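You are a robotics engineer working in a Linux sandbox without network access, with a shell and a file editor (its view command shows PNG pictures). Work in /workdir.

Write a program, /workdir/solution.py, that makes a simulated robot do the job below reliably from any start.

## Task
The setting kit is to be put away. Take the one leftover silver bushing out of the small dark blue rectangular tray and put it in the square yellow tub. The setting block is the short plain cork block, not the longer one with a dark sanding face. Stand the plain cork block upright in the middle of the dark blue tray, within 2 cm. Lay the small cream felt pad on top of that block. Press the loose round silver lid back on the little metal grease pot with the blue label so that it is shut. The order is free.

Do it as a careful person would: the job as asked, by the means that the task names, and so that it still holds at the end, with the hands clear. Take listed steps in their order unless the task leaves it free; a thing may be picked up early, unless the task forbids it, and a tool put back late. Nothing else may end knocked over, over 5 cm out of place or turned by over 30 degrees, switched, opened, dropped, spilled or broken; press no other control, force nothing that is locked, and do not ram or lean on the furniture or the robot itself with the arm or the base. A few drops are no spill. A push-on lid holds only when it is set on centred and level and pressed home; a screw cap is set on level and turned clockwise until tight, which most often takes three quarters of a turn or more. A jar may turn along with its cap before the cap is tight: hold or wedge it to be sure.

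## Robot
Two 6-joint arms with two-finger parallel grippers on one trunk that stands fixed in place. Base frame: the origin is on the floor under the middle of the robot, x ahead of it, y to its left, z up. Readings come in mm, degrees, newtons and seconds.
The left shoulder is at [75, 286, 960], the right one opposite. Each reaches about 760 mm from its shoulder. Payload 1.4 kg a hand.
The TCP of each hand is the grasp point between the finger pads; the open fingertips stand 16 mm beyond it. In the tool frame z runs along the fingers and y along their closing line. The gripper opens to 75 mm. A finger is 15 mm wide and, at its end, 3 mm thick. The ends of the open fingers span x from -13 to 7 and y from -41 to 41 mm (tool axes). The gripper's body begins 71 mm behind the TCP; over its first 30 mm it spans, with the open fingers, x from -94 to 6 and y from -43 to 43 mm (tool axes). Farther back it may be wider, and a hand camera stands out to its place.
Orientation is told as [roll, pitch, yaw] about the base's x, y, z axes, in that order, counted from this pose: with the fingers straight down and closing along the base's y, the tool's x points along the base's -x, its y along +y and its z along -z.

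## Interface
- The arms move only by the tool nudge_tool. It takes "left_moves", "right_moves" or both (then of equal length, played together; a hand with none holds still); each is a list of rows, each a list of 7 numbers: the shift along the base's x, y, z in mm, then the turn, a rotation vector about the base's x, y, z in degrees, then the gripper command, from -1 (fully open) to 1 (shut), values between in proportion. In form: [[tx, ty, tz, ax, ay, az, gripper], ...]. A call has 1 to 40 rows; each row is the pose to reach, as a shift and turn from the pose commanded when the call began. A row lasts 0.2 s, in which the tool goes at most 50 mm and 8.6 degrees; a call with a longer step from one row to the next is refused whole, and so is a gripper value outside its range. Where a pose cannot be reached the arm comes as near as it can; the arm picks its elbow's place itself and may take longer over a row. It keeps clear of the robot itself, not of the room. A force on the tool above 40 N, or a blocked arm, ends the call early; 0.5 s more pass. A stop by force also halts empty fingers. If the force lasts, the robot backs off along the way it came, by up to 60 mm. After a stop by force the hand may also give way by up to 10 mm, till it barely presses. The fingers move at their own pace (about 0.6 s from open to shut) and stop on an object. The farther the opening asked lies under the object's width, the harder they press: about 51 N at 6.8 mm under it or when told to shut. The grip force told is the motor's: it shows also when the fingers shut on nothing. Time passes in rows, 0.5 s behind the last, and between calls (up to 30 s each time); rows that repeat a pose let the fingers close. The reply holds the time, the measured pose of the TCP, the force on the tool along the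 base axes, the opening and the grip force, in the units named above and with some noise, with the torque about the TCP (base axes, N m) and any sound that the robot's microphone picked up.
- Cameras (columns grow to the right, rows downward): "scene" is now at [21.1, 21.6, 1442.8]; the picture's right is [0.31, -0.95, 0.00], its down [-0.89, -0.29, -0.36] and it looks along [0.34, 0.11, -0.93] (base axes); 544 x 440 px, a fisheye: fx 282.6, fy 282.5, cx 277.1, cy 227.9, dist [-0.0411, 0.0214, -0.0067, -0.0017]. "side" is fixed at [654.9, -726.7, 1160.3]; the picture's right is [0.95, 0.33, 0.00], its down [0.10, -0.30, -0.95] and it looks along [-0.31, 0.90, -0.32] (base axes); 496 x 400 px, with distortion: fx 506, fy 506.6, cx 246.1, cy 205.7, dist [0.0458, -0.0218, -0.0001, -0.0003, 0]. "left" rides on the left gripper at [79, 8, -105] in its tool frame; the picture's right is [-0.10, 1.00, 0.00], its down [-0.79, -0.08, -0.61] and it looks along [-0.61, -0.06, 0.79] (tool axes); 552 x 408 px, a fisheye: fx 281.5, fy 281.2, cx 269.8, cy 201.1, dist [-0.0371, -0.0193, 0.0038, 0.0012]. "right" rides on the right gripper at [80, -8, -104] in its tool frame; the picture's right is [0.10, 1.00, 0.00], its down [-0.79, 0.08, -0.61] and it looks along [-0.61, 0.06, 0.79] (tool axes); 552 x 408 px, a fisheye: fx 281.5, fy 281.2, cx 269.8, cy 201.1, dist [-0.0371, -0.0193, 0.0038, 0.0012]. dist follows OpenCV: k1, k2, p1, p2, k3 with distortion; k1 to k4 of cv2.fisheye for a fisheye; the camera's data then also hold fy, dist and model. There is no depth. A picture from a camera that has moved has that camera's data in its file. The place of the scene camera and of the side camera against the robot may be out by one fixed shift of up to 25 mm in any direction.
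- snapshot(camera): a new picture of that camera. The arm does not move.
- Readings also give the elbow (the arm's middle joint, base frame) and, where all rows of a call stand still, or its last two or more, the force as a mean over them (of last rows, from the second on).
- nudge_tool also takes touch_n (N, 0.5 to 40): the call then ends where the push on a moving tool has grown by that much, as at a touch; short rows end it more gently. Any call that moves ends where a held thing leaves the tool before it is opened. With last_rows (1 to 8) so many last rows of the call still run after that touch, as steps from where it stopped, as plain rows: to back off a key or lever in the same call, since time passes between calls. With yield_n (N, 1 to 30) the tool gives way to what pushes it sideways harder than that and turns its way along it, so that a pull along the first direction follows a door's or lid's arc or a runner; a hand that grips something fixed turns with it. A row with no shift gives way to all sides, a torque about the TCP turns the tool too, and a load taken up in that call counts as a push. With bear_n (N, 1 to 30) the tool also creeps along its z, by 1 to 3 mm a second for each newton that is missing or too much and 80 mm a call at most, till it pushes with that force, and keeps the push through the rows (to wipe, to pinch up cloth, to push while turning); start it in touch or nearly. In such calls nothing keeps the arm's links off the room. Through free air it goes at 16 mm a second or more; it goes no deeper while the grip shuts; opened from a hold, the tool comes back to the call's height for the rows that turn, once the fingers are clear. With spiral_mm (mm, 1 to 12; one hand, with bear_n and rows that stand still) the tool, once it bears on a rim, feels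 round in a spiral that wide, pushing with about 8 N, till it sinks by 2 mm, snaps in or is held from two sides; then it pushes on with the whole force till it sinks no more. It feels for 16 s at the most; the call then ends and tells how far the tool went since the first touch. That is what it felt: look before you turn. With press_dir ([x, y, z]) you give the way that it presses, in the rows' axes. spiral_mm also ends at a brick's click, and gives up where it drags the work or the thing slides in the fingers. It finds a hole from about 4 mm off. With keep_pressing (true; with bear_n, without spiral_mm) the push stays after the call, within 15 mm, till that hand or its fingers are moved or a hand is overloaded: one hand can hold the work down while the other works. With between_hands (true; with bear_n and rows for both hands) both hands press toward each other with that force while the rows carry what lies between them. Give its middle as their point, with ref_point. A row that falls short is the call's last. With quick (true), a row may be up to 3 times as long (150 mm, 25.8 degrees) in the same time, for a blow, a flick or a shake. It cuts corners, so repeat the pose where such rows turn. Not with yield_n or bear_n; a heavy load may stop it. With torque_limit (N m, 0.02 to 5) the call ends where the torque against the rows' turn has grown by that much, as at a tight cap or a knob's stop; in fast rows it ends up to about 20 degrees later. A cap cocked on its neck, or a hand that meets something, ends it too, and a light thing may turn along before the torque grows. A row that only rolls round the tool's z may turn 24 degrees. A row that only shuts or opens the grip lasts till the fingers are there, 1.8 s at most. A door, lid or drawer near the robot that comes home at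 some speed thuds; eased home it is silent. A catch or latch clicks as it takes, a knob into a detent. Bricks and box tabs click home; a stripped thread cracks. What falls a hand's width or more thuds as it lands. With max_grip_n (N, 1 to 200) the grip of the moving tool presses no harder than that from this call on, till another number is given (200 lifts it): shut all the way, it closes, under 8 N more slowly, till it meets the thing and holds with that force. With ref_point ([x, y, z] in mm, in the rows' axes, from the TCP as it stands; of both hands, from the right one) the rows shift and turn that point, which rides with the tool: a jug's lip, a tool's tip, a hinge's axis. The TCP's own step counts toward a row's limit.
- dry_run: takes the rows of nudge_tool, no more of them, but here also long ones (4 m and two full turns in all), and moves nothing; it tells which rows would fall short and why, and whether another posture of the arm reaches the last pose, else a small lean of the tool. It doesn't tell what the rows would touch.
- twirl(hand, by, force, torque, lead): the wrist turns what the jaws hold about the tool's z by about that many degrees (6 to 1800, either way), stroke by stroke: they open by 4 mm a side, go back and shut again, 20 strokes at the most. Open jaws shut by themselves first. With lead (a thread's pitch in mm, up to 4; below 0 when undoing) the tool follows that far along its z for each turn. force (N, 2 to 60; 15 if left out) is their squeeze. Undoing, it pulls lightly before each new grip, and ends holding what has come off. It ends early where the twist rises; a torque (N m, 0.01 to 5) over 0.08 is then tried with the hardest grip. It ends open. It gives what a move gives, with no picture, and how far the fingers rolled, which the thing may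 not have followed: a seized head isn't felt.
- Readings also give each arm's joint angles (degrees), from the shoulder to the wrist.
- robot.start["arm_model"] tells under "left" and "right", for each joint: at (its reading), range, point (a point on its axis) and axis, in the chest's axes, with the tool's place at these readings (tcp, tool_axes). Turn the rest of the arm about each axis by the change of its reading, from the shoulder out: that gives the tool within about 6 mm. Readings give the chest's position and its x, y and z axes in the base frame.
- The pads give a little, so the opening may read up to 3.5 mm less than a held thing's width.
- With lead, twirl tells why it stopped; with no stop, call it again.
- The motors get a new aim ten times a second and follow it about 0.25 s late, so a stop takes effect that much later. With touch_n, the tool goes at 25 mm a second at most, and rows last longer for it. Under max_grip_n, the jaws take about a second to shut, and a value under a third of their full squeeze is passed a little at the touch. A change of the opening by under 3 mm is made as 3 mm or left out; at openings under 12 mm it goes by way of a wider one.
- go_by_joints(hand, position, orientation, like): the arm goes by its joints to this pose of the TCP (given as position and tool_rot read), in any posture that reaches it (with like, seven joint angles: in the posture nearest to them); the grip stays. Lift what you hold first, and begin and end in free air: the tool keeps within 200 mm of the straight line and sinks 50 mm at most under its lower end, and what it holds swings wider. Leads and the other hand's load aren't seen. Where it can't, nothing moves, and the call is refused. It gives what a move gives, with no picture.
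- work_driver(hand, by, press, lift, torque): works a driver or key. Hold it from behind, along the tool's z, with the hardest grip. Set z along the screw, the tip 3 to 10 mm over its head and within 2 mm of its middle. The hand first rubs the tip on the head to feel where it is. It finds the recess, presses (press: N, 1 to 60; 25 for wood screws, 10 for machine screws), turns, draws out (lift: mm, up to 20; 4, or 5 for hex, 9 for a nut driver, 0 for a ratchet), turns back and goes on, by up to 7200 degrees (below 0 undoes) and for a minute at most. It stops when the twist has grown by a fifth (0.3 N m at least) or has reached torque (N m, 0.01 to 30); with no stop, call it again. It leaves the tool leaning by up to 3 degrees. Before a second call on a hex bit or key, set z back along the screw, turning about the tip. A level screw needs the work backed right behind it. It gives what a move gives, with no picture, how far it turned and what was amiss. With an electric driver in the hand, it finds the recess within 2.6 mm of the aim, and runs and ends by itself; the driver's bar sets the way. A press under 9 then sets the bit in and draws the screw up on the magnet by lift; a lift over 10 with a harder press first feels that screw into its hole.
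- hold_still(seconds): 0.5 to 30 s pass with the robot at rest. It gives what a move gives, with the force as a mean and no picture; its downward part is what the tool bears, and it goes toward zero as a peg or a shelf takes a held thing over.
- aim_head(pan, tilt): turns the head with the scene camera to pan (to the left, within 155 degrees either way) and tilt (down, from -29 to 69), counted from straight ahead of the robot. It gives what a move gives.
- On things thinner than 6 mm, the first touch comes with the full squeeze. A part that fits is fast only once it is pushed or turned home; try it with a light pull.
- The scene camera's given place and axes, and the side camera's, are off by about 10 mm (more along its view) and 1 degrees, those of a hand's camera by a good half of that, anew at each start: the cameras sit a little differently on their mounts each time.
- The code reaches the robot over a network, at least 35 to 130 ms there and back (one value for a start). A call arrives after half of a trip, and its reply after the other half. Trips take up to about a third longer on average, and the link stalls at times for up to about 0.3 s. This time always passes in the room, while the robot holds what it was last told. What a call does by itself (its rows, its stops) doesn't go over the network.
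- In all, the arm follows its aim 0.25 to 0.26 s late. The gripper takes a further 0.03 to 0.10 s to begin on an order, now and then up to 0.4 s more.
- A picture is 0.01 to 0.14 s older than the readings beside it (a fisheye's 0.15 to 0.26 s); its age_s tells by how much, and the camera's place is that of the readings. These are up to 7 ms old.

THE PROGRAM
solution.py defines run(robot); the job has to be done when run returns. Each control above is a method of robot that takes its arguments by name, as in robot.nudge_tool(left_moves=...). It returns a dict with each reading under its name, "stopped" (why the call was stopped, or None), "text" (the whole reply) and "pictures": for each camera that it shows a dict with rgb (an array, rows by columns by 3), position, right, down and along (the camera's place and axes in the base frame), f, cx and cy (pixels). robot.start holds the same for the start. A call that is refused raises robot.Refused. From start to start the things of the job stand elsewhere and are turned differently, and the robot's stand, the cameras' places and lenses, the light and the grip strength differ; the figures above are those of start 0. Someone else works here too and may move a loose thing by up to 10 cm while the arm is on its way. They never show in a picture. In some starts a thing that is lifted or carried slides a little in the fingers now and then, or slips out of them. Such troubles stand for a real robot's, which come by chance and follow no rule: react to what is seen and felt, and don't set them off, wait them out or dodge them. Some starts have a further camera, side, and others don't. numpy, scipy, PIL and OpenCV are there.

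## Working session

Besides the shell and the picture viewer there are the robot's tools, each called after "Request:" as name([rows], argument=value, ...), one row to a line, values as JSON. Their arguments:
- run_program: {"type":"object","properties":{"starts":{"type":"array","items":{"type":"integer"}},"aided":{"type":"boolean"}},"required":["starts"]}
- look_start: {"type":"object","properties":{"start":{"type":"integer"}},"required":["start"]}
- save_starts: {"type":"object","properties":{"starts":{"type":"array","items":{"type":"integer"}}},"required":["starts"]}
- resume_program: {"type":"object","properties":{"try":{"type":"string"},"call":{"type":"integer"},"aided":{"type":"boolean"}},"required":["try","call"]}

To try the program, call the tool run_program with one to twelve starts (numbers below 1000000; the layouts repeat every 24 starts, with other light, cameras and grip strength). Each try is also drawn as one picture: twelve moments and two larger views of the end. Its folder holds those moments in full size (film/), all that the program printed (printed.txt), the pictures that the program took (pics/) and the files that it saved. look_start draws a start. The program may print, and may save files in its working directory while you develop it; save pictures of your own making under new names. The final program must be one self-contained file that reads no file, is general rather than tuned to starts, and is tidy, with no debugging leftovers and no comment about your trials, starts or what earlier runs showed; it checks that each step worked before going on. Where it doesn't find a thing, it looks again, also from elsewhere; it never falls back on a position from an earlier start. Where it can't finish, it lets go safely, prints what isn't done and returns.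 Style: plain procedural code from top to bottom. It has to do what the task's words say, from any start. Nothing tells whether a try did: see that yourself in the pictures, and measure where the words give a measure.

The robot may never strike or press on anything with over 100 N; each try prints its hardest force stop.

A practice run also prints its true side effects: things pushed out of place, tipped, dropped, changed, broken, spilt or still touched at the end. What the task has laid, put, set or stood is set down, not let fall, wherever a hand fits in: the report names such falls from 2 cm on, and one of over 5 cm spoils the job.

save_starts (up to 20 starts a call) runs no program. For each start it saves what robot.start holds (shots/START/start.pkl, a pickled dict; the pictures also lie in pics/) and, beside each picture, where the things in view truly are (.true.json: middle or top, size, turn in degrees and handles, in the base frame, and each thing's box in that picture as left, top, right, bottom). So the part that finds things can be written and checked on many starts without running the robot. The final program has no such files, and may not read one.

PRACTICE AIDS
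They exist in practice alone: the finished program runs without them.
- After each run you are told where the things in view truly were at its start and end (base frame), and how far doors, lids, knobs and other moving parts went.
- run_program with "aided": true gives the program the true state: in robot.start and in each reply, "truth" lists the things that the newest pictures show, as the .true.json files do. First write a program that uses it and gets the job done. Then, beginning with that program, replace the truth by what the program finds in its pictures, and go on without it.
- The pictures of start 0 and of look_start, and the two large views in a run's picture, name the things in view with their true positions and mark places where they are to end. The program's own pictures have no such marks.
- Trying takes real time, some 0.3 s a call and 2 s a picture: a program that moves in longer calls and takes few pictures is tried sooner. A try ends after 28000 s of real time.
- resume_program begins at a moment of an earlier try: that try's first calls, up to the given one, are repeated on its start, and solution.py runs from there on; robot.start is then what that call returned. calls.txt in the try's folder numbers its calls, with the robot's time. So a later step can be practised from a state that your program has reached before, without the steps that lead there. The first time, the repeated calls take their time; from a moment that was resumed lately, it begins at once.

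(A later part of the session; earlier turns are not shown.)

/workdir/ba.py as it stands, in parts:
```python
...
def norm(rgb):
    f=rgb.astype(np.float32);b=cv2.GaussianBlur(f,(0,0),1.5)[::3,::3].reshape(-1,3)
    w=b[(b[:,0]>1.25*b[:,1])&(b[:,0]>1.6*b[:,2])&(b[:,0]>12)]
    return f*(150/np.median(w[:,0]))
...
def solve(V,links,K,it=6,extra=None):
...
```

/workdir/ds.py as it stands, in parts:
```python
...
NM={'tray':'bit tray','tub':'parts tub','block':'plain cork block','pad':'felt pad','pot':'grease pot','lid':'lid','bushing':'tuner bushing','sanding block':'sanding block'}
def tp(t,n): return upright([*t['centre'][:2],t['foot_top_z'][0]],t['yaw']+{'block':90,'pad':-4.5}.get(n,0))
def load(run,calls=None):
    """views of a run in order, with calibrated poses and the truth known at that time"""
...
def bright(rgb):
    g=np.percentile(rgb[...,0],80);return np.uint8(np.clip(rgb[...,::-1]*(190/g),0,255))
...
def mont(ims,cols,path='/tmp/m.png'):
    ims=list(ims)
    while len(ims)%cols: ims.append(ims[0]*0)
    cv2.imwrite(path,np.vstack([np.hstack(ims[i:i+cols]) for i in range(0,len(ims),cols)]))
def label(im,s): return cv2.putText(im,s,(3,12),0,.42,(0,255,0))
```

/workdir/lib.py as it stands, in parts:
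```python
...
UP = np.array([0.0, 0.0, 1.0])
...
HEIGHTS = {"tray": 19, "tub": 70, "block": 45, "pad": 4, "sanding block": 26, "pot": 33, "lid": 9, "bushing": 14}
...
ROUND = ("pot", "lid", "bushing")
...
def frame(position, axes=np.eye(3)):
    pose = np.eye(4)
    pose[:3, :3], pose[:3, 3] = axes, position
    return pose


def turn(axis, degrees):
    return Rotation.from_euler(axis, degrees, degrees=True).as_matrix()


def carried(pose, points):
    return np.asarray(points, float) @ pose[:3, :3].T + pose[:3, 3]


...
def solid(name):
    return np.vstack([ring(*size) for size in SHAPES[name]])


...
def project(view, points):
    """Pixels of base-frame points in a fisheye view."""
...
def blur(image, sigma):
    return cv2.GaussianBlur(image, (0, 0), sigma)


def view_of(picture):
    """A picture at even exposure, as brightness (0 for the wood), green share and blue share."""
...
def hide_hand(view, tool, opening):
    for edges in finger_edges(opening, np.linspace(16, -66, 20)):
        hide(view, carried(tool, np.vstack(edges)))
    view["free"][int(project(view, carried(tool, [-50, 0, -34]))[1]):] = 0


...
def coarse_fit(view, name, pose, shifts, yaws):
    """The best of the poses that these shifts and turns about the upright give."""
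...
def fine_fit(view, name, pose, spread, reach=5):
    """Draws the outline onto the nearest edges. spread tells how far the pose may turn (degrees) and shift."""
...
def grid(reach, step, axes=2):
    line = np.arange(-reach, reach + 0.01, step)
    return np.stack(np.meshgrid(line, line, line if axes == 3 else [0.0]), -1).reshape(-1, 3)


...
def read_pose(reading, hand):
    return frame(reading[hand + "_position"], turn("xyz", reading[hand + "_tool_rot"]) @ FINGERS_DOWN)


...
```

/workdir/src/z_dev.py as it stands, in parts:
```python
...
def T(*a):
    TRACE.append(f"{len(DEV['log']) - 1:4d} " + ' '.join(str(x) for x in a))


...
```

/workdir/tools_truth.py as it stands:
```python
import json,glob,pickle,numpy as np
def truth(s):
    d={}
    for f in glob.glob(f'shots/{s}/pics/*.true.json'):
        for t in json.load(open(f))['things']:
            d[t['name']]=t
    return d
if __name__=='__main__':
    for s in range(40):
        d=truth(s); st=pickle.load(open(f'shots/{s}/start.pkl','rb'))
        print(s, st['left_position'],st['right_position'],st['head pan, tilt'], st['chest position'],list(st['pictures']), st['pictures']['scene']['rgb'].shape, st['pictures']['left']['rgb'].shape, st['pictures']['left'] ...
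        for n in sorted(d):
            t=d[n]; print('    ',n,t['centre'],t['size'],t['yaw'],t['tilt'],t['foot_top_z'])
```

View /tmp/m.png

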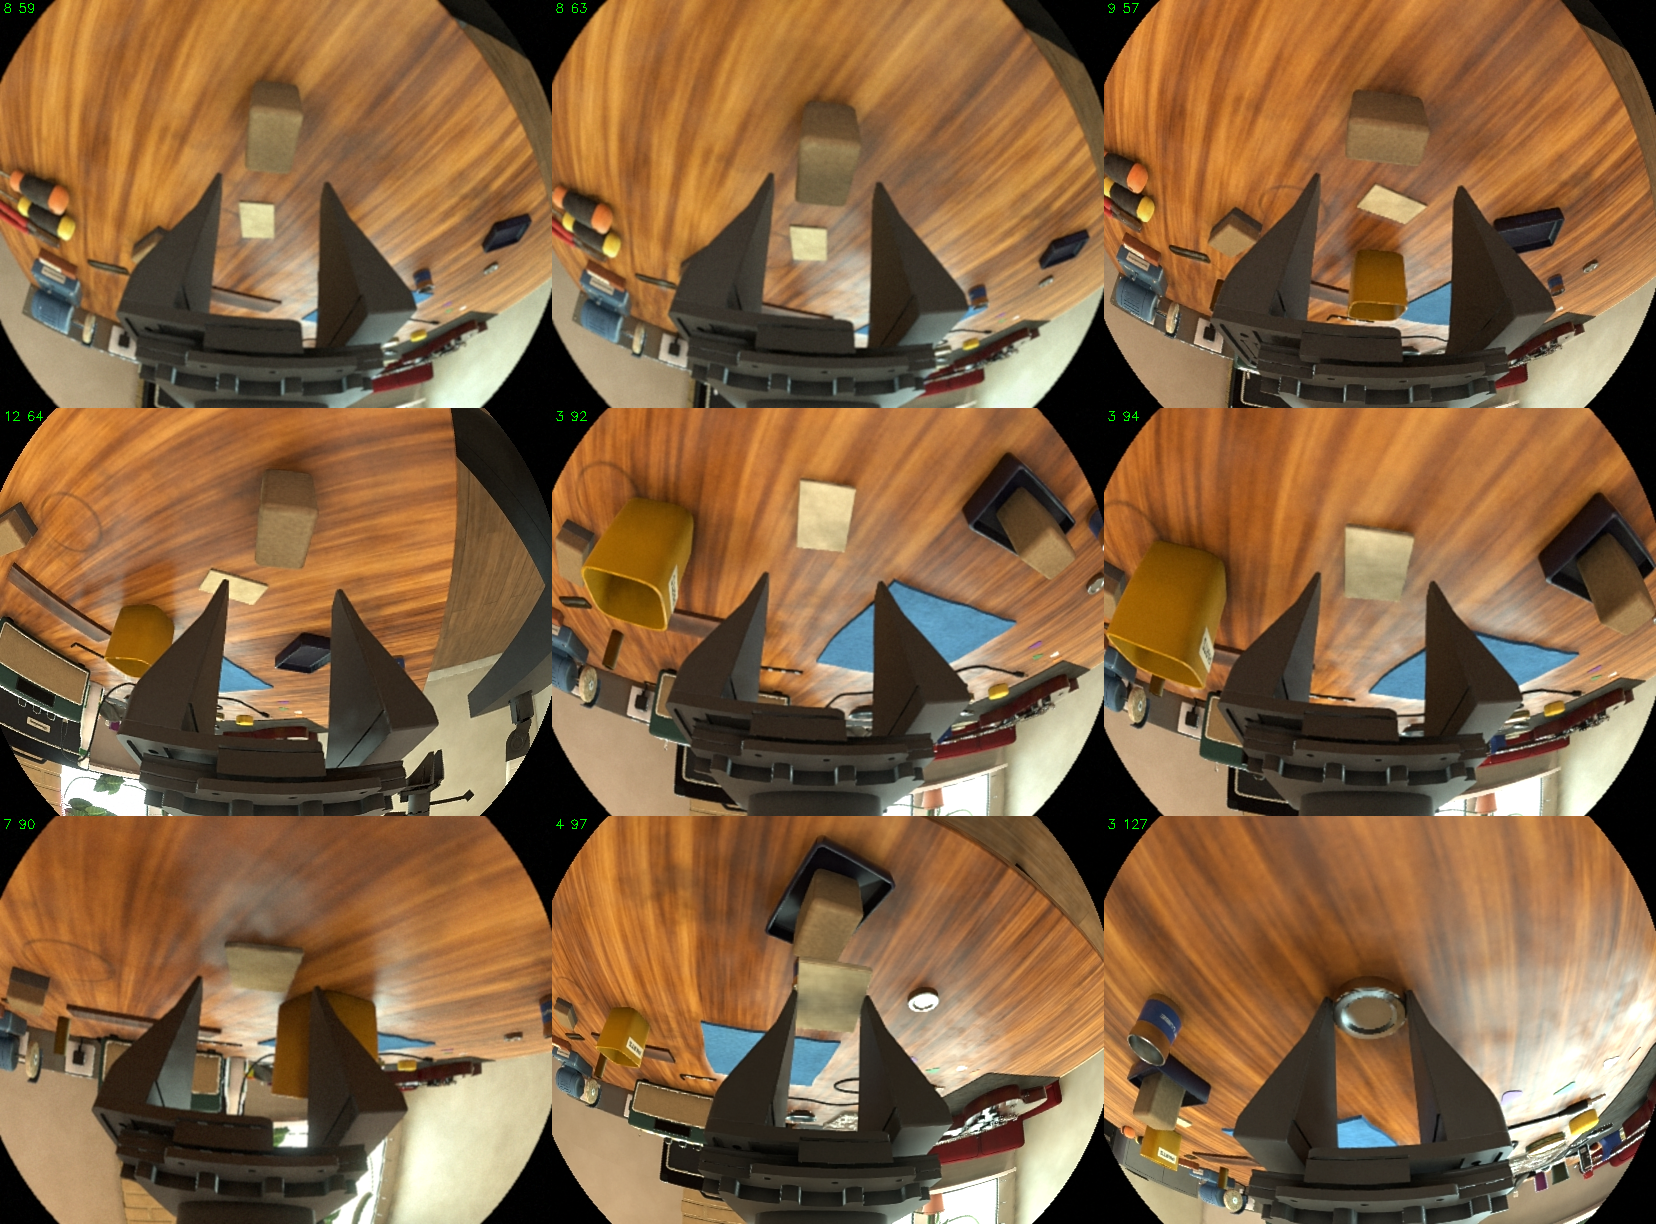

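```bash
cd /workdir && cat t_cal.py | head -30; python3 - <<'E'
import pickle
d=pickle.load(open('/workdir/truecams.pkl','rb'));print(type(d),len(d));k=list(d)[0];print(k,d[k])
E
cat >> ds.py <<'E'
def gauge(V):
    """moves each view's truth into the arm's calibrated frame"""
    for h in('left','right'):
        P=[]
        for v in V:
            if v['hand']!=h: continue
            for n in('tray','tub','pot','pad','lid'):
                if n in v['fresh'] and n!=v['load'] and np.linalg.norm(v['pose'][:3,3]-v['truth'][n][:3,3])<330 and abs(v['truth'][n][2,3]-760)<1.5:
                    p=coarse_fit(v,n,v['truth'][n],grid(18,2),[0]);f=fine_fit(v,n,p,[0,0,0 if n in ROUND else 10,10,10,0])
                    if f['support']>.75 and f['shown']>.7: P.append((v['truth'][n][:2,3],f['pose'][:2,3]))
        if not P: continue
        a,b=map(np.array,zip(*P));w=np.ones(len(a));c=a.mean(0)
        A=np.zeros((len(a),2,4));A[:,0,0]=A[:,1,1]=1;A[:,0,2]=-(a-c)[:,1];A[:,1,2]=(a-c)[:,0];A[:,:,3]=a-c
        for it in range(8):
            N=np.einsum('n,nij,nik->jk',w,A,A)+np.diag([0,0,300,3000]);x=np.linalg.solve(N,np.einsum('n,nij,ni->j',w,A,b-a));r=np.linalg.norm(A@x-(b-a),axis=1);w=1/(1+(r/1.5)**2)
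        for v in V:
            if v['hand']==h:
                v['gt']={}
                for n,p in v['truth'].items():
                    d=p[:2,3]-c;v['gt'][n]=frame(p[:3,3]+[x[0]-d[1]*x[2]+d[0]*x[3],x[1]+d[0]*x[2]+d[1]*x[3],0],turn('z',np.degrees(x[2]))@p[:3,:3])
        print(V[0]['run'],h,len(a),x[:2],'rot %.2f scale %.3f'%(np.degrees(x[2]),x[3]),'res %.1f'%np.median(r))
def build(run):
    f=f'/tmp/ds/{run}.pkl'
    if not os.path.exists(f):
        V=load(run);gauge(V);os.makedirs('/tmp/ds',exist_ok=True)
        pickle.dump({v['call']:v.get('gt') for v in V},open(f,'wb'))
def data(run,calls=None):
    build(run);G=pickle.load(open(f'/tmp/ds/{run}.pkl','rb'));V=load(run,calls)
    for v in V: v['gt']=G[v['call']]
    return V
E
export OMP_NUM_THREADS=1; python3 - <<'E'
from ds import *
for s in(3,12,4,5,7,8,9,10): build(f'010_start{s}')
E
```

```text
import pickle,sys,time,numpy as np
from lib import *
from tools_truth import truth
np.set_printoptions(precision=2,suppress=True,linewidth=200)
NM={'tray':'bit tray','tub':'parts tub','block':'plain cork block','pad':'felt pad','pot':'grease pot','lid':'lid','bushing':'tuner bushing','sanding block':'sanding block'}
def tpose(T,n):
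    t=T[NM[n]];return frame([*t['centre'][:2],t['foot_top_z'][0]],turn('z',t['yaw']+(90 if n=='block' else 0)))
if __name__=='__main__':
  for run in map(int,sys.argv[1:]):
    L=pickle.load(open(f'runs/004_start{run}/log.pkl','rb'));T=truth(run);out={}
    for h in('right','left'):
        arm=new_arm(L[0][1],h);S=[]
        for t,r,_ in L:
            if 'left_position' in r: last=r
            if t==h: S.append((view_of(r['pictures'][h]),last))
        t0=time.time()
        ms=[camera_mount(v,read_pose(r,h)) for v,r in S[::3]]
        nom=np.linalg.inv(read_pose(S[0][1],h))@S[0][0]['pose']
        st=np.array([step_between(nom,m) for m,_ in ms]);print(run,h,np.median(st,0)*[57,57,57,1,1,1],st.std(0)*[57,57,57,1,1,1],np.array([s for _,s in ms]),(time.time()-t0)/9)
        arm['mount']=stepped(nom,np.median(st,0));t0=time.time();pe=[]
        for v,r in S:
            tool=read_pose(r,h);hide_hand(v,v['pose']@np.linalg.inv(arm['mount']),75)
            pred=true_pose(arm,r[h+'_joint angles'],tool)
            register(arm,v,r[h+'_joint angles'],tool);v['pred']=pred;v['first']=v['pose']@np.linalg.inv(arm['mount'])
        print('  time',(time.time()-t0)/27)
        f=lambda k:np.array([step_between(v[k],v['pose']@np.linalg.inv(arm['mount']))*[57,57,57,1,1,1] for v in arm['views']])
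        print('  first-vs-final',*f('first')[[1,2,4,8,16]])
        d=np.array([step_between(v['pred'],v['first'])*[57,57,57,1,1,1] for v in arm['views']]);print('  pred rms',np.sqrt((d[6:]**2).mean(0)),np.abs(d[6:]).max(0))
        for n in('tray','tub','block','pad','pot','lid','bushing'):
            R=[]
<class 'dict'> 240
(0, 'scene') ({'R': array([[ 0.30819254, -0.88747912,  0.3426667 ],
       [-0.95107599, -0.27875038,  0.13354549],
       [-0.02297119, -0.36709824, -0.92987545]]), 't': array([  35.0781359 ,   24.42779008, 1423.71978501]), 'f': 282.6, 'fy': 282.5, 'cx': 277.1, 'cy': 227.9, 'k': array([-0.0411,  0.0214, -0.0067, -0.0017]), 'model': 'fisheye'}, ['parts tub', 'bit tray', 'felt pad', 'grease pot', 'lid'])
010_start3 left 16 [ 1.95 -0.1 ] rot -0.66 scale 0.000 res 0.4
010_start3 right 64 [ 1.49 -3.36] rot -0.16 scale 0.003 res 0.6
010_start12 left 21 [1.15 9.81] rot 0.54 scale 0.001 res 0.5
010_start12 right 42 [ 0.57 10.65] rot -0.14 scale 0.007 res 0.6
010_start4 left 18 [0.34 2.87] rot -0.30 scale 0.001 res 0.4
010_start4 right 40 [ 1.93 -5.19] rot 0.23 scale 0.005 res 0.7
010_start5 left 21 [ 3.26 -1.29] rot 0.15 scale -0.001 res 0.3
010_start5 right 33 [-0.02  1.68] rot -0.03 scale -0.000 res 0.6
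010_start7 left 19 [-2.02 -1.03] rot -0.56 scale -0.003 res 0.6
010_start7 right 39 [1.09 1.51] rot -0.85 scale -0.000 res 0.5
010_start8 left 15 [ 3.33 10.99] rot -0.57 scale 0.000 res 0.3
010_start8 right 27 [ 1.9  -2.18] rot -0.32 scale -0.001 res 0.6
010_start9 left 16 [-2.73  5.15] rot 0.53 scale 0.001 res 0.3
010_start9 right 28 [4.73 1.74] rot 1.06 scale 0.001 res 0.5
010_start10 left 29 [1.57 4.68] rot -0.11 scale -0.001 res 0.5
010_start10 right 26 [0.69 1.13] rot 0.03 scale 0.005 res 0.7
```

```bash
cd /workdir && export OMP_NUM_THREADS=1; cat > t_col.py <<'E'
from ds import *
def hullmask(v,pts,shrink=0):
    m=np.zeros(v['free'].shape,np.uint8);px=project(v,pts)
    if np.abs(px).max()<3000: cv2.fillConvexPoly(m,cv2.convexHull(np.int32(np.round(px))),1)
    if shrink>0: m=cv2.erode(m,np.ones((2*shrink+1,)*2))
    if shrink<0: m=cv2.dilate(m,np.ones((1-2*shrink,)*2))
    return m>0
def masks(v):
    G=v['gt'];eye=v['pose'][:3,3];M={};used=v['free']<1
    if v['load']: used|=hullmask(v,carried(v['pose']@np.linalg.inv(v['mount'])@v['held'],solid(v['load'])),-6)
    for n in sorted(G,key=lambda n:np.linalg.norm(G[n][:3,3]+UP*HEIGHTS[n]-eye)):
        if n==v['load']: continue
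        pts=carried(G[n],solid(n))
        if n in v['fresh'] and np.linalg.norm(G[n][:3,3]-eye)<400: M[n]=hullmask(v,pts,2)&~used
        used|=hullmask(v,pts,-4)
    bench=np.zeros_like(used)
    px=np.int32(project(v,np.c_[np.mgrid[260:540:.5,-450:330:.5].reshape(2,-1).T,np.full(560*1560,760.)]))
    ok=(px[:,0]>=0)&(px[:,0]<552)&(px[:,1]>=0)&(px[:,1]<408);bench[px[ok,1],px[ok,0]]=1
    M['wood']=bench&~used
    return M
if __name__=='__main__':
    import sys
    S=[];rng=np.random.default_rng(0)
    for run in sys.argv[1:]:
        for v in data(run):
            if not v['gt']: continue
            M=masks(v);rgb=blur(np.float32(v['rgb']),1.0)
            S.append((run,v['hand'],v['call'],{n:(rgb[m][i:=rng.integers(0,m.sum(),300)],v['colour'][m][i]) for n,m in M.items() if m.sum()>20}))
    pickle.dump(S,open('/tmp/col.pkl','wb'))
E
python3 t_col.py 010_start{3,12,4,5,7,8,9,10} && python3 - <<'E'
import pickle,numpy as np,cv2
np.set_printoptions(precision=3,suppress=True,linewidth=200)
S=pickle.load(open('/tmp/col.pkl','rb'))
cams=sorted({s[:2] for s in S})
for c in cams:
    print(c[0][4:],c[1][0],*[n[:4]+str(np.median(np.vstack([s[3][n][1] for s in S if s[:2]==c and n in s[3]]),0).round(2)) for n in('wood','block','pad','tub','tray','lid') if any(s[:2]==c and n in s[3] for s in S)])
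cols={'wood':(0,0,200),'block':(0,150,0),'pad':(200,200,0),'tub':(0,200,255),'tray':(0,0,0),'lid':(200,0,200),'pot':(255,0,0),'bushing':(128,128,128)}
im=np.full((700,1500,3),255,np.uint8)
for n in cols:
    X=np.vstack([s[3][n][1] for s in S if n in s[3]]);X=X[np.random.randint(0,len(X),12000 if n=='wood' else 3000)]
    for l,g,b in X:
        cv2.circle(im,(int(500+b*800),int(450-(g-.55*b)*3000)),0,cols[n],-1);cv2.circle(im,(int(1250+b*800),int(250-l*200)),0,cols[n],-1)
cv2.imwrite('/tmp/m.png',im)
E
```

```text
start10 l wood[-0.   -0.17 -0.31] bloc[-0.36 -0.07 -0.17] pad[ 0.59 -0.04 -0.13] tub[-0.23 -0.19 -0.49] tray[-1.03 -0.03 -0.01] lid[ 0.12 -0.01 -0.06]
start10 r wood[ 0.01 -0.17 -0.31] bloc[-0.34 -0.09 -0.2 ] pad[ 0.49 -0.04 -0.14] tub[-0.43 -0.19 -0.48] tray[-1.04 -0.03 -0.02] lid[ 0.26 -0.01 -0.06]
start12 l wood[-0.1  -0.18 -0.31] bloc[-0.61 -0.09 -0.2 ] pad[ 0.58 -0.04 -0.13] tray[-1.08 -0.05 -0.03] lid[-0.2  -0.03 -0.09]
start12 r wood[-0.03 -0.17 -0.31] bloc[-0.36 -0.09 -0.2 ] pad[ 0.53 -0.03 -0.12] tub[-0.38 -0.19 -0.47] tray[-0.98 -0.02  0.  ] lid[ 0.1  -0.02 -0.07]
start3 l wood[-0.06 -0.15 -0.28] bloc[-0.23 -0.04 -0.13] tray[-0.96 -0.02  0.02] lid[-0.08 -0.02 -0.07]
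start3 r wood[ 0.02 -0.17 -0.31] bloc[-0.38 -0.09 -0.2 ] pad[ 0.53 -0.04 -0.12] tub[-0.37 -0.19 -0.48] tray[-1.04 -0.02  0.  ] lid[ 0.23  0.   -0.04]
start4 l wood[-0.07 -0.17 -0.29] bloc[-0.39 -0.06 -0.16] pad[ 0.53 -0.04 -0.12] tray[-0.98 -0.02  0.03] lid[-0.04 -0.02 -0.07]
start4 r wood[-0.01 -0.17 -0.32] bloc[-0.5  -0.09 -0.2 ] pad[ 0.52 -0.04 -0.13] tub[-0.43 -0.2  -0.48] tray[-1.06 -0.02 -0.01] lid[ 0.42 -0.   -0.03]
start5 l wood[-0.04 -0.19 -0.32] bloc[-0.44 -0.08 -0.18] pad[ 0.61 -0.04 -0.14] tray[-0.96 -0.04 -0.02] lid[ 0.18 -0.02 -0.08]
start5 r wood[-0.01 -0.17 -0.31] bloc[-0.36 -0.09 -0.21] pad[ 0.51 -0.04 -0.14] tub[-0.5  -0.18 -0.46] tray[-1.05 -0.02  0.  ] lid[ 0.09 -0.01 -0.07]
start7 l wood[-0.03 -0.19 -0.33] bloc[-0.17 -0.09 -0.2 ] pad[ 0.52 -0.05 -0.15] tub[-0.3  -0.15 -0.45] tray[-1.06 -0.05 -0.03] lid[ 0.11 -0.02 -0.07]
start7 r wood[ 0.   -0.17 -0.31] bloc[-0.3  -0.11 -0.22] pad[ 0.45 -0.05 -0.15] tub[-0.48 -0.2  -0.46] tray[-0.88 -0.02  0.  ] lid[ 0.45 -0.01 -0.03]
start8 l wood[-0.03 -0.17 -0.3 ] tub[-0.28 -0.18 -0.44] tray[-0.85 -0.02  0.04] lid[-0.05 -0.03 -0.09]
start8 r wood[-0.05 -0.14 -0.27] bloc[-0.24 -0.07 -0.17] pad[ 0.46 -0.01 -0.1 ] tub[-0.41 -0.16 -0.45] tray[-0.81  0.01  0.04] lid[0.4  0.01 0.  ]
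start9 l wood[-0.06 -0.17 -0.3 ] tray[-0.81 -0.02  0.01] lid[-0.02 -0.02 -0.06]
start9 r wood[ 0.   -0.18 -0.32] bloc[-0.23 -0.09 -0.2 ] pad[ 0.5  -0.05 -0.14] tub[-0.39 -0.21 -0.49] tray[-0.89 -0.03 -0.01] lid[-0.16 -0.06 -0.13]
```

View /tmp/m.png

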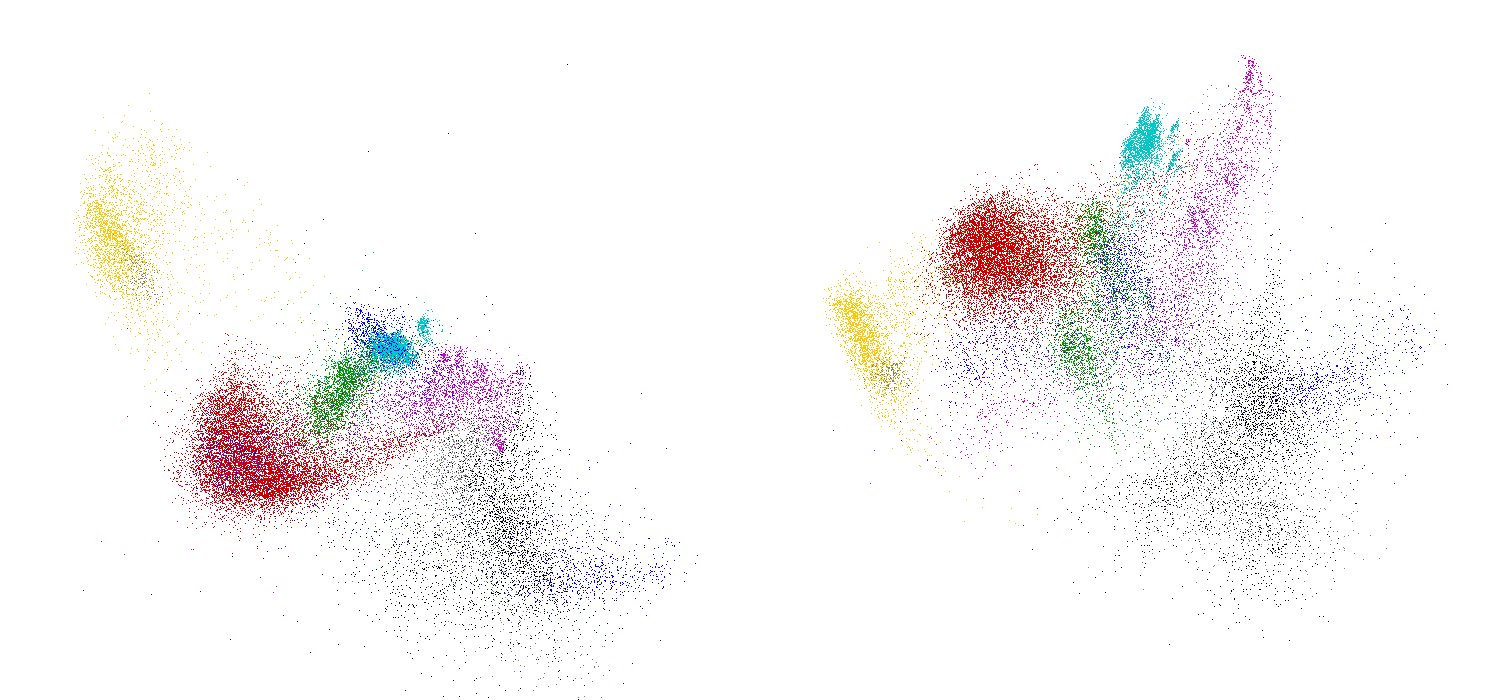

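```bash
cd /workdir && export OMP_NUM_THREADS=1; cat tools_truth.py | head -20; cat >> ds.py <<'E'
def shots(starts):
    from tools_truth import truth
    C=pickle.load(open('truecams.pkl','rb'));out=[]
    for s in starts:
        st=pickle.load(open(f'shots/{s}/start.pkl','rb'));T={}
        for k in range(s%24,80,24): T.update(truth(k))
        for h in('left','right'):
            pic=st['pictures'][h];v=view_of(pic);c,used=C[s,h];tool=read_pose(st,h);hide_hand(v,tool,72);hide_hand(v,tool,84)
            if len(used)<3: continue
            v.update(pose=frame(c['t'],c['R']),rgb=pic['rgb'],load=None,hand=h,run=f's{s}',call=0,gt={n:tp(T[k],n) for n,k in NM.items() if k in T},fresh=set(NM))
            out.append(v)
    return out
E
cat > t_wb.py <<'E'
from t_col import *
def feats(rgb,wb):
    rgb=blur(np.float32(rgb)/255,0.6)
    light=np.where(rgb<0.04045,rgb/12.92,((rgb+0.055)/1.055)**2.4)
    s=blur(rgb,1.5)[::3,::3].reshape(-1,3);red,green,blue=s.T
    wood=(red>1.25*green)&(red>1.7*blue)&(red>0.05)&(green<2.6*blue)
    lev=((np.percentile(s[wood],60,axis=0)+.055)/1.055)**2.4
    g=np.array([.40,.133,.040])/lev
    light=light*g[1]*(g/g[1])**wb
    rgb=np.where(light<0.00313,light*12.92,1.055*light**(1/2.4)-0.055);total=rgb.sum(-1)+.16
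    g_,b_=(rgb[...,1]-rgb[...,0])/total,(rgb[...,2]-rgb[...,0])/total
    return np.dstack([np.log(total/1.42),g_-.55*b_,b_]),lev
if __name__=='__main__':
  V=shots(range(80))+[v for s in(3,12,4,5,7,8,9,10) for v in data(f'010_start{s}')[::3]]
  R={}
  for v in V:
    import t_col
    M=masks(v)
    for wb in(0,.5,1):
        F,lev=feats(v['rgb'],wb);R.setdefault((wb,'lev'),[]).append(lev/lev[1])
        for n,m in M.items():
            if m.sum()>30: R.setdefault((wb,n),[]).append(np.median(F[m],0))
  np.set_printoptions(precision=3)
  for k in sorted(R,key=lambda k:k[::-1]): a=np.array(R[k]);print(k,len(a),np.median(a,0),a.std(0),np.percentile(a,1,0),np.percentile(a,99,0))
E
sed -i 's/<400: M\[n\]/<460: M[n]/' t_col.py; python3 t_wb.py
```

```text
import json,glob,pickle,numpy as np
def truth(s):
    d={}
    for f in glob.glob(f'shots/{s}/pics/*.true.json'):
        for t in json.load(open(f))['things']:
            d[t['name']]=t
    return d
if __name__=='__main__':
    for s in range(40):
        d=truth(s); st=pickle.load(open(f'shots/{s}/start.pkl','rb'))
        print(s, st['left_position'],st['right_position'],st['head pan, tilt'], st['chest position'],list(st['pictures']), st['pictures']['scene']['rgb'].shape, st['pictures']['left']['rgb'].shape, st['pictures']['left']['f'])
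        for n in sorted(d):
            t=d[n]; print('    ',n,t['centre'],t['size'],t['yaw'],t['tilt'],t['foot_top_z'])
(0, 'block') 134 [-0.02   0.022 -0.199] [0.271 0.006 0.022] [-0.689  0.007 -0.241] [ 0.215  0.034 -0.125]
(0.5, 'block') 134 [-0.007  0.014 -0.194] [0.271 0.006 0.021] [-0.67  -0.001 -0.255] [ 0.228  0.027 -0.142]
(1, 'block') 134 [ 0.006  0.006 -0.191] [0.271 0.006 0.027] [-0.651 -0.01  -0.312] [ 0.241  0.021 -0.154]
(0, 'bushing') 17 [-0.887 -0.01  -0.044] [0.31  0.018 0.099] [-1.297 -0.026 -0.393] [0.054 0.049 0.016]
(0.5, 'bushing') 17 [-0.876 -0.014 -0.052] [0.309 0.019 0.1  ] [-1.277 -0.034 -0.401] [0.066 0.045 0.01 ]
(1, 'bushing') 17 [-0.865 -0.022 -0.061] [0.307 0.02  0.103] [-1.257 -0.044 -0.409] [0.077 0.041 0.024]
(0, 'lev') 280 [2.72 1.   0.27] [0.197 0.    0.039] [1.974 1.    0.224] [3.068 1.    0.48 ]
(0.5, 'lev') 280 [2.72 1.   0.27] [0.197 0.    0.039] [1.974 1.    0.224] [3.068 1.    0.48 ]
(1, 'lev') 280 [2.72 1.   0.27] [0.197 0.    0.039] [1.974 1.    0.224] [3.068 1.    0.48 ]
(0, 'lid') 82 [ 0.069  0.017 -0.066] [0.349 0.005 0.039] [-0.406  0.003 -0.122] [0.762 0.027 0.011]
(0.5, 'lid') 82 [ 0.079  0.011 -0.081] [0.35  0.006 0.04 ] [-0.399 -0.005 -0.13 ] [0.777 0.021 0.006]
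(1, 'lid') 82 [ 0.094  0.005 -0.086] [0.351 0.007 0.045] [-0.387 -0.013 -0.158] [0.795 0.019 0.006]
(0, 'pad') 101 [ 0.538  0.034 -0.13 ] [0.169 0.005 0.016] [ 0.151  0.024 -0.156] [ 0.656  0.041 -0.095]
(0.5, 'pad') 101 [ 0.557  0.026 -0.127] [0.17  0.004 0.018] [ 0.155  0.018 -0.192] [ 0.663  0.033 -0.093]
(1, 'pad') 101 [ 0.575  0.017 -0.122] [0.17  0.005 0.029] [ 0.16   0.004 -0.25 ] [ 0.672  0.029 -0.091]
(0, 'pot') 111 [-0.356  0.015 -0.147] [0.191 0.023 0.073] [-0.793 -0.043 -0.192] [-0.044  0.039  0.132]
(0.5, 'pot') 111 [-0.342  0.01  -0.154] [0.191 0.022 0.071] [-0.791 -0.05  -0.226] [-0.031  0.031  0.088]
(1, 'pot') 111 [-0.331  0.001 -0.156] [0.191 0.022 0.072] [-0.789 -0.056 -0.275] [-0.019  0.026  0.092]
(0, 'sanding block') 26 [-0.298  0.016 -0.199] [0.165 0.008 0.013] [-0.547  0.003 -0.215] [ 0.052  0.029 -0.168]
(0.5, 'sanding block') 26 [-0.283  0.007 -0.198] [0.164 0.007 0.012] [-0.524 -0.006 -0.218] [ 0.066  0.02  -0.174]
(1, 'sanding block') 26 [-0.268 -0.002 -0.192] [0.164 0.008 0.017] [-0.503 -0.017 -0.224] [ 0.081  0.013 -0.165]
(0, 'tray') 159 [-0.853 -0.023  0.012] [0.209 0.014 0.03 ] [-1.332 -0.048 -0.084] [-0.417  0.009  0.055]
(0.5, 'tray') 159 [-0.838 -0.029  0.015] [0.21  0.013 0.035] [-1.32  -0.052 -0.12 ] [-0.4   -0.004  0.052]
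(1, 'tray') 159 [-0.823 -0.036  0.013] [0.212 0.012 0.044] [-1.301 -0.06  -0.183] [-0.382 -0.014  0.06 ]
(0, 'tub') 72 [-0.388  0.072 -0.473] [0.128 0.012 0.036] [-0.633  0.045 -0.502] [-0.1    0.1   -0.332]
(0.5, 'tub') 72 [-0.373  0.065 -0.48 ] [0.129 0.011 0.035] [-0.62   0.038 -0.504] [-0.087  0.094 -0.349]
(1, 'tub') 72 [-0.354  0.059 -0.484] [0.13  0.012 0.035] [-0.608  0.028 -0.515] [-0.073  0.086 -0.366]
(0, 'wood') 278 [-0.019 -0.003 -0.307] [0.045 0.005 0.019] [-0.19  -0.016 -0.348] [ 0.064  0.011 -0.253]
(0.5, 'wood') 278 [-0.002 -0.01  -0.308] [0.044 0.004 0.016] [-0.16  -0.019 -0.37 ] [ 0.077 -0.001 -0.278]
(1, 'wood') 278 [ 0.012 -0.017 -0.31 ] [0.043 0.003 0.02 ] [-0.127 -0.031 -0.417] [ 0.089 -0.009 -0.281]
```

```bash
cd /workdir && export OMP_NUM_THREADS=1; cat > t_like.py <<'E'
from t_col import *
LOOKS={"tray":[(-1.0,-0.02,0.01),(0.5,0.035,0.07)],"tub":[(-0.4,0.07,-0.47),(0.6,0.04,0.08)],"block":[(-0.2,0.02,-0.19),(0.6,0.014,0.045)],
"pad":[(0.4,0.034,-0.13),(0.45,0.013,0.035)],"pot":[(-0.6,-0.06,0.17),(0.5,0.04,0.09)],"lid":[(0.2,0.015,-0.05),(0.8,0.017,0.065)]}
def like(v,n):
    L,g,b=cv2.split(blur(v['colour'],0.8));m,s=LOOKS[n]
    d=((np.dstack([L,g-.55*b,b])-np.float32(m))/np.float32(s));d=(d**2).sum(-1)
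    return 1/(1+(d/2.5)**3)
if __name__=='__main__':
    ims=[]
    for s,calls in((8,[63]),(9,[57]),(3,[92]),(7,[90]),(4,[97]),(3,[121]),(10,[7]),(12,[9])):
        for v in data(f'010_start{s}',calls):
            ims.append(label(bright(v['rgb']).copy(),f"{s} {v['call']}"))
            o=sum(like(v,n)[...,None]*c for n,c in{'tray':(90,90,90),'tub':(0,200,255),'block':(0,200,0),'pad':(255,255,0),'pot':(255,0,0),'lid':(200,0,200)}.items())*v['free'][...,None]
            ims.append(np.uint8(np.clip(o,0,255)))
    mont([cv2.resize(i,(460,340)) for i in ims],4)
E
python3 t_like.py
```

```text
(no output)
```

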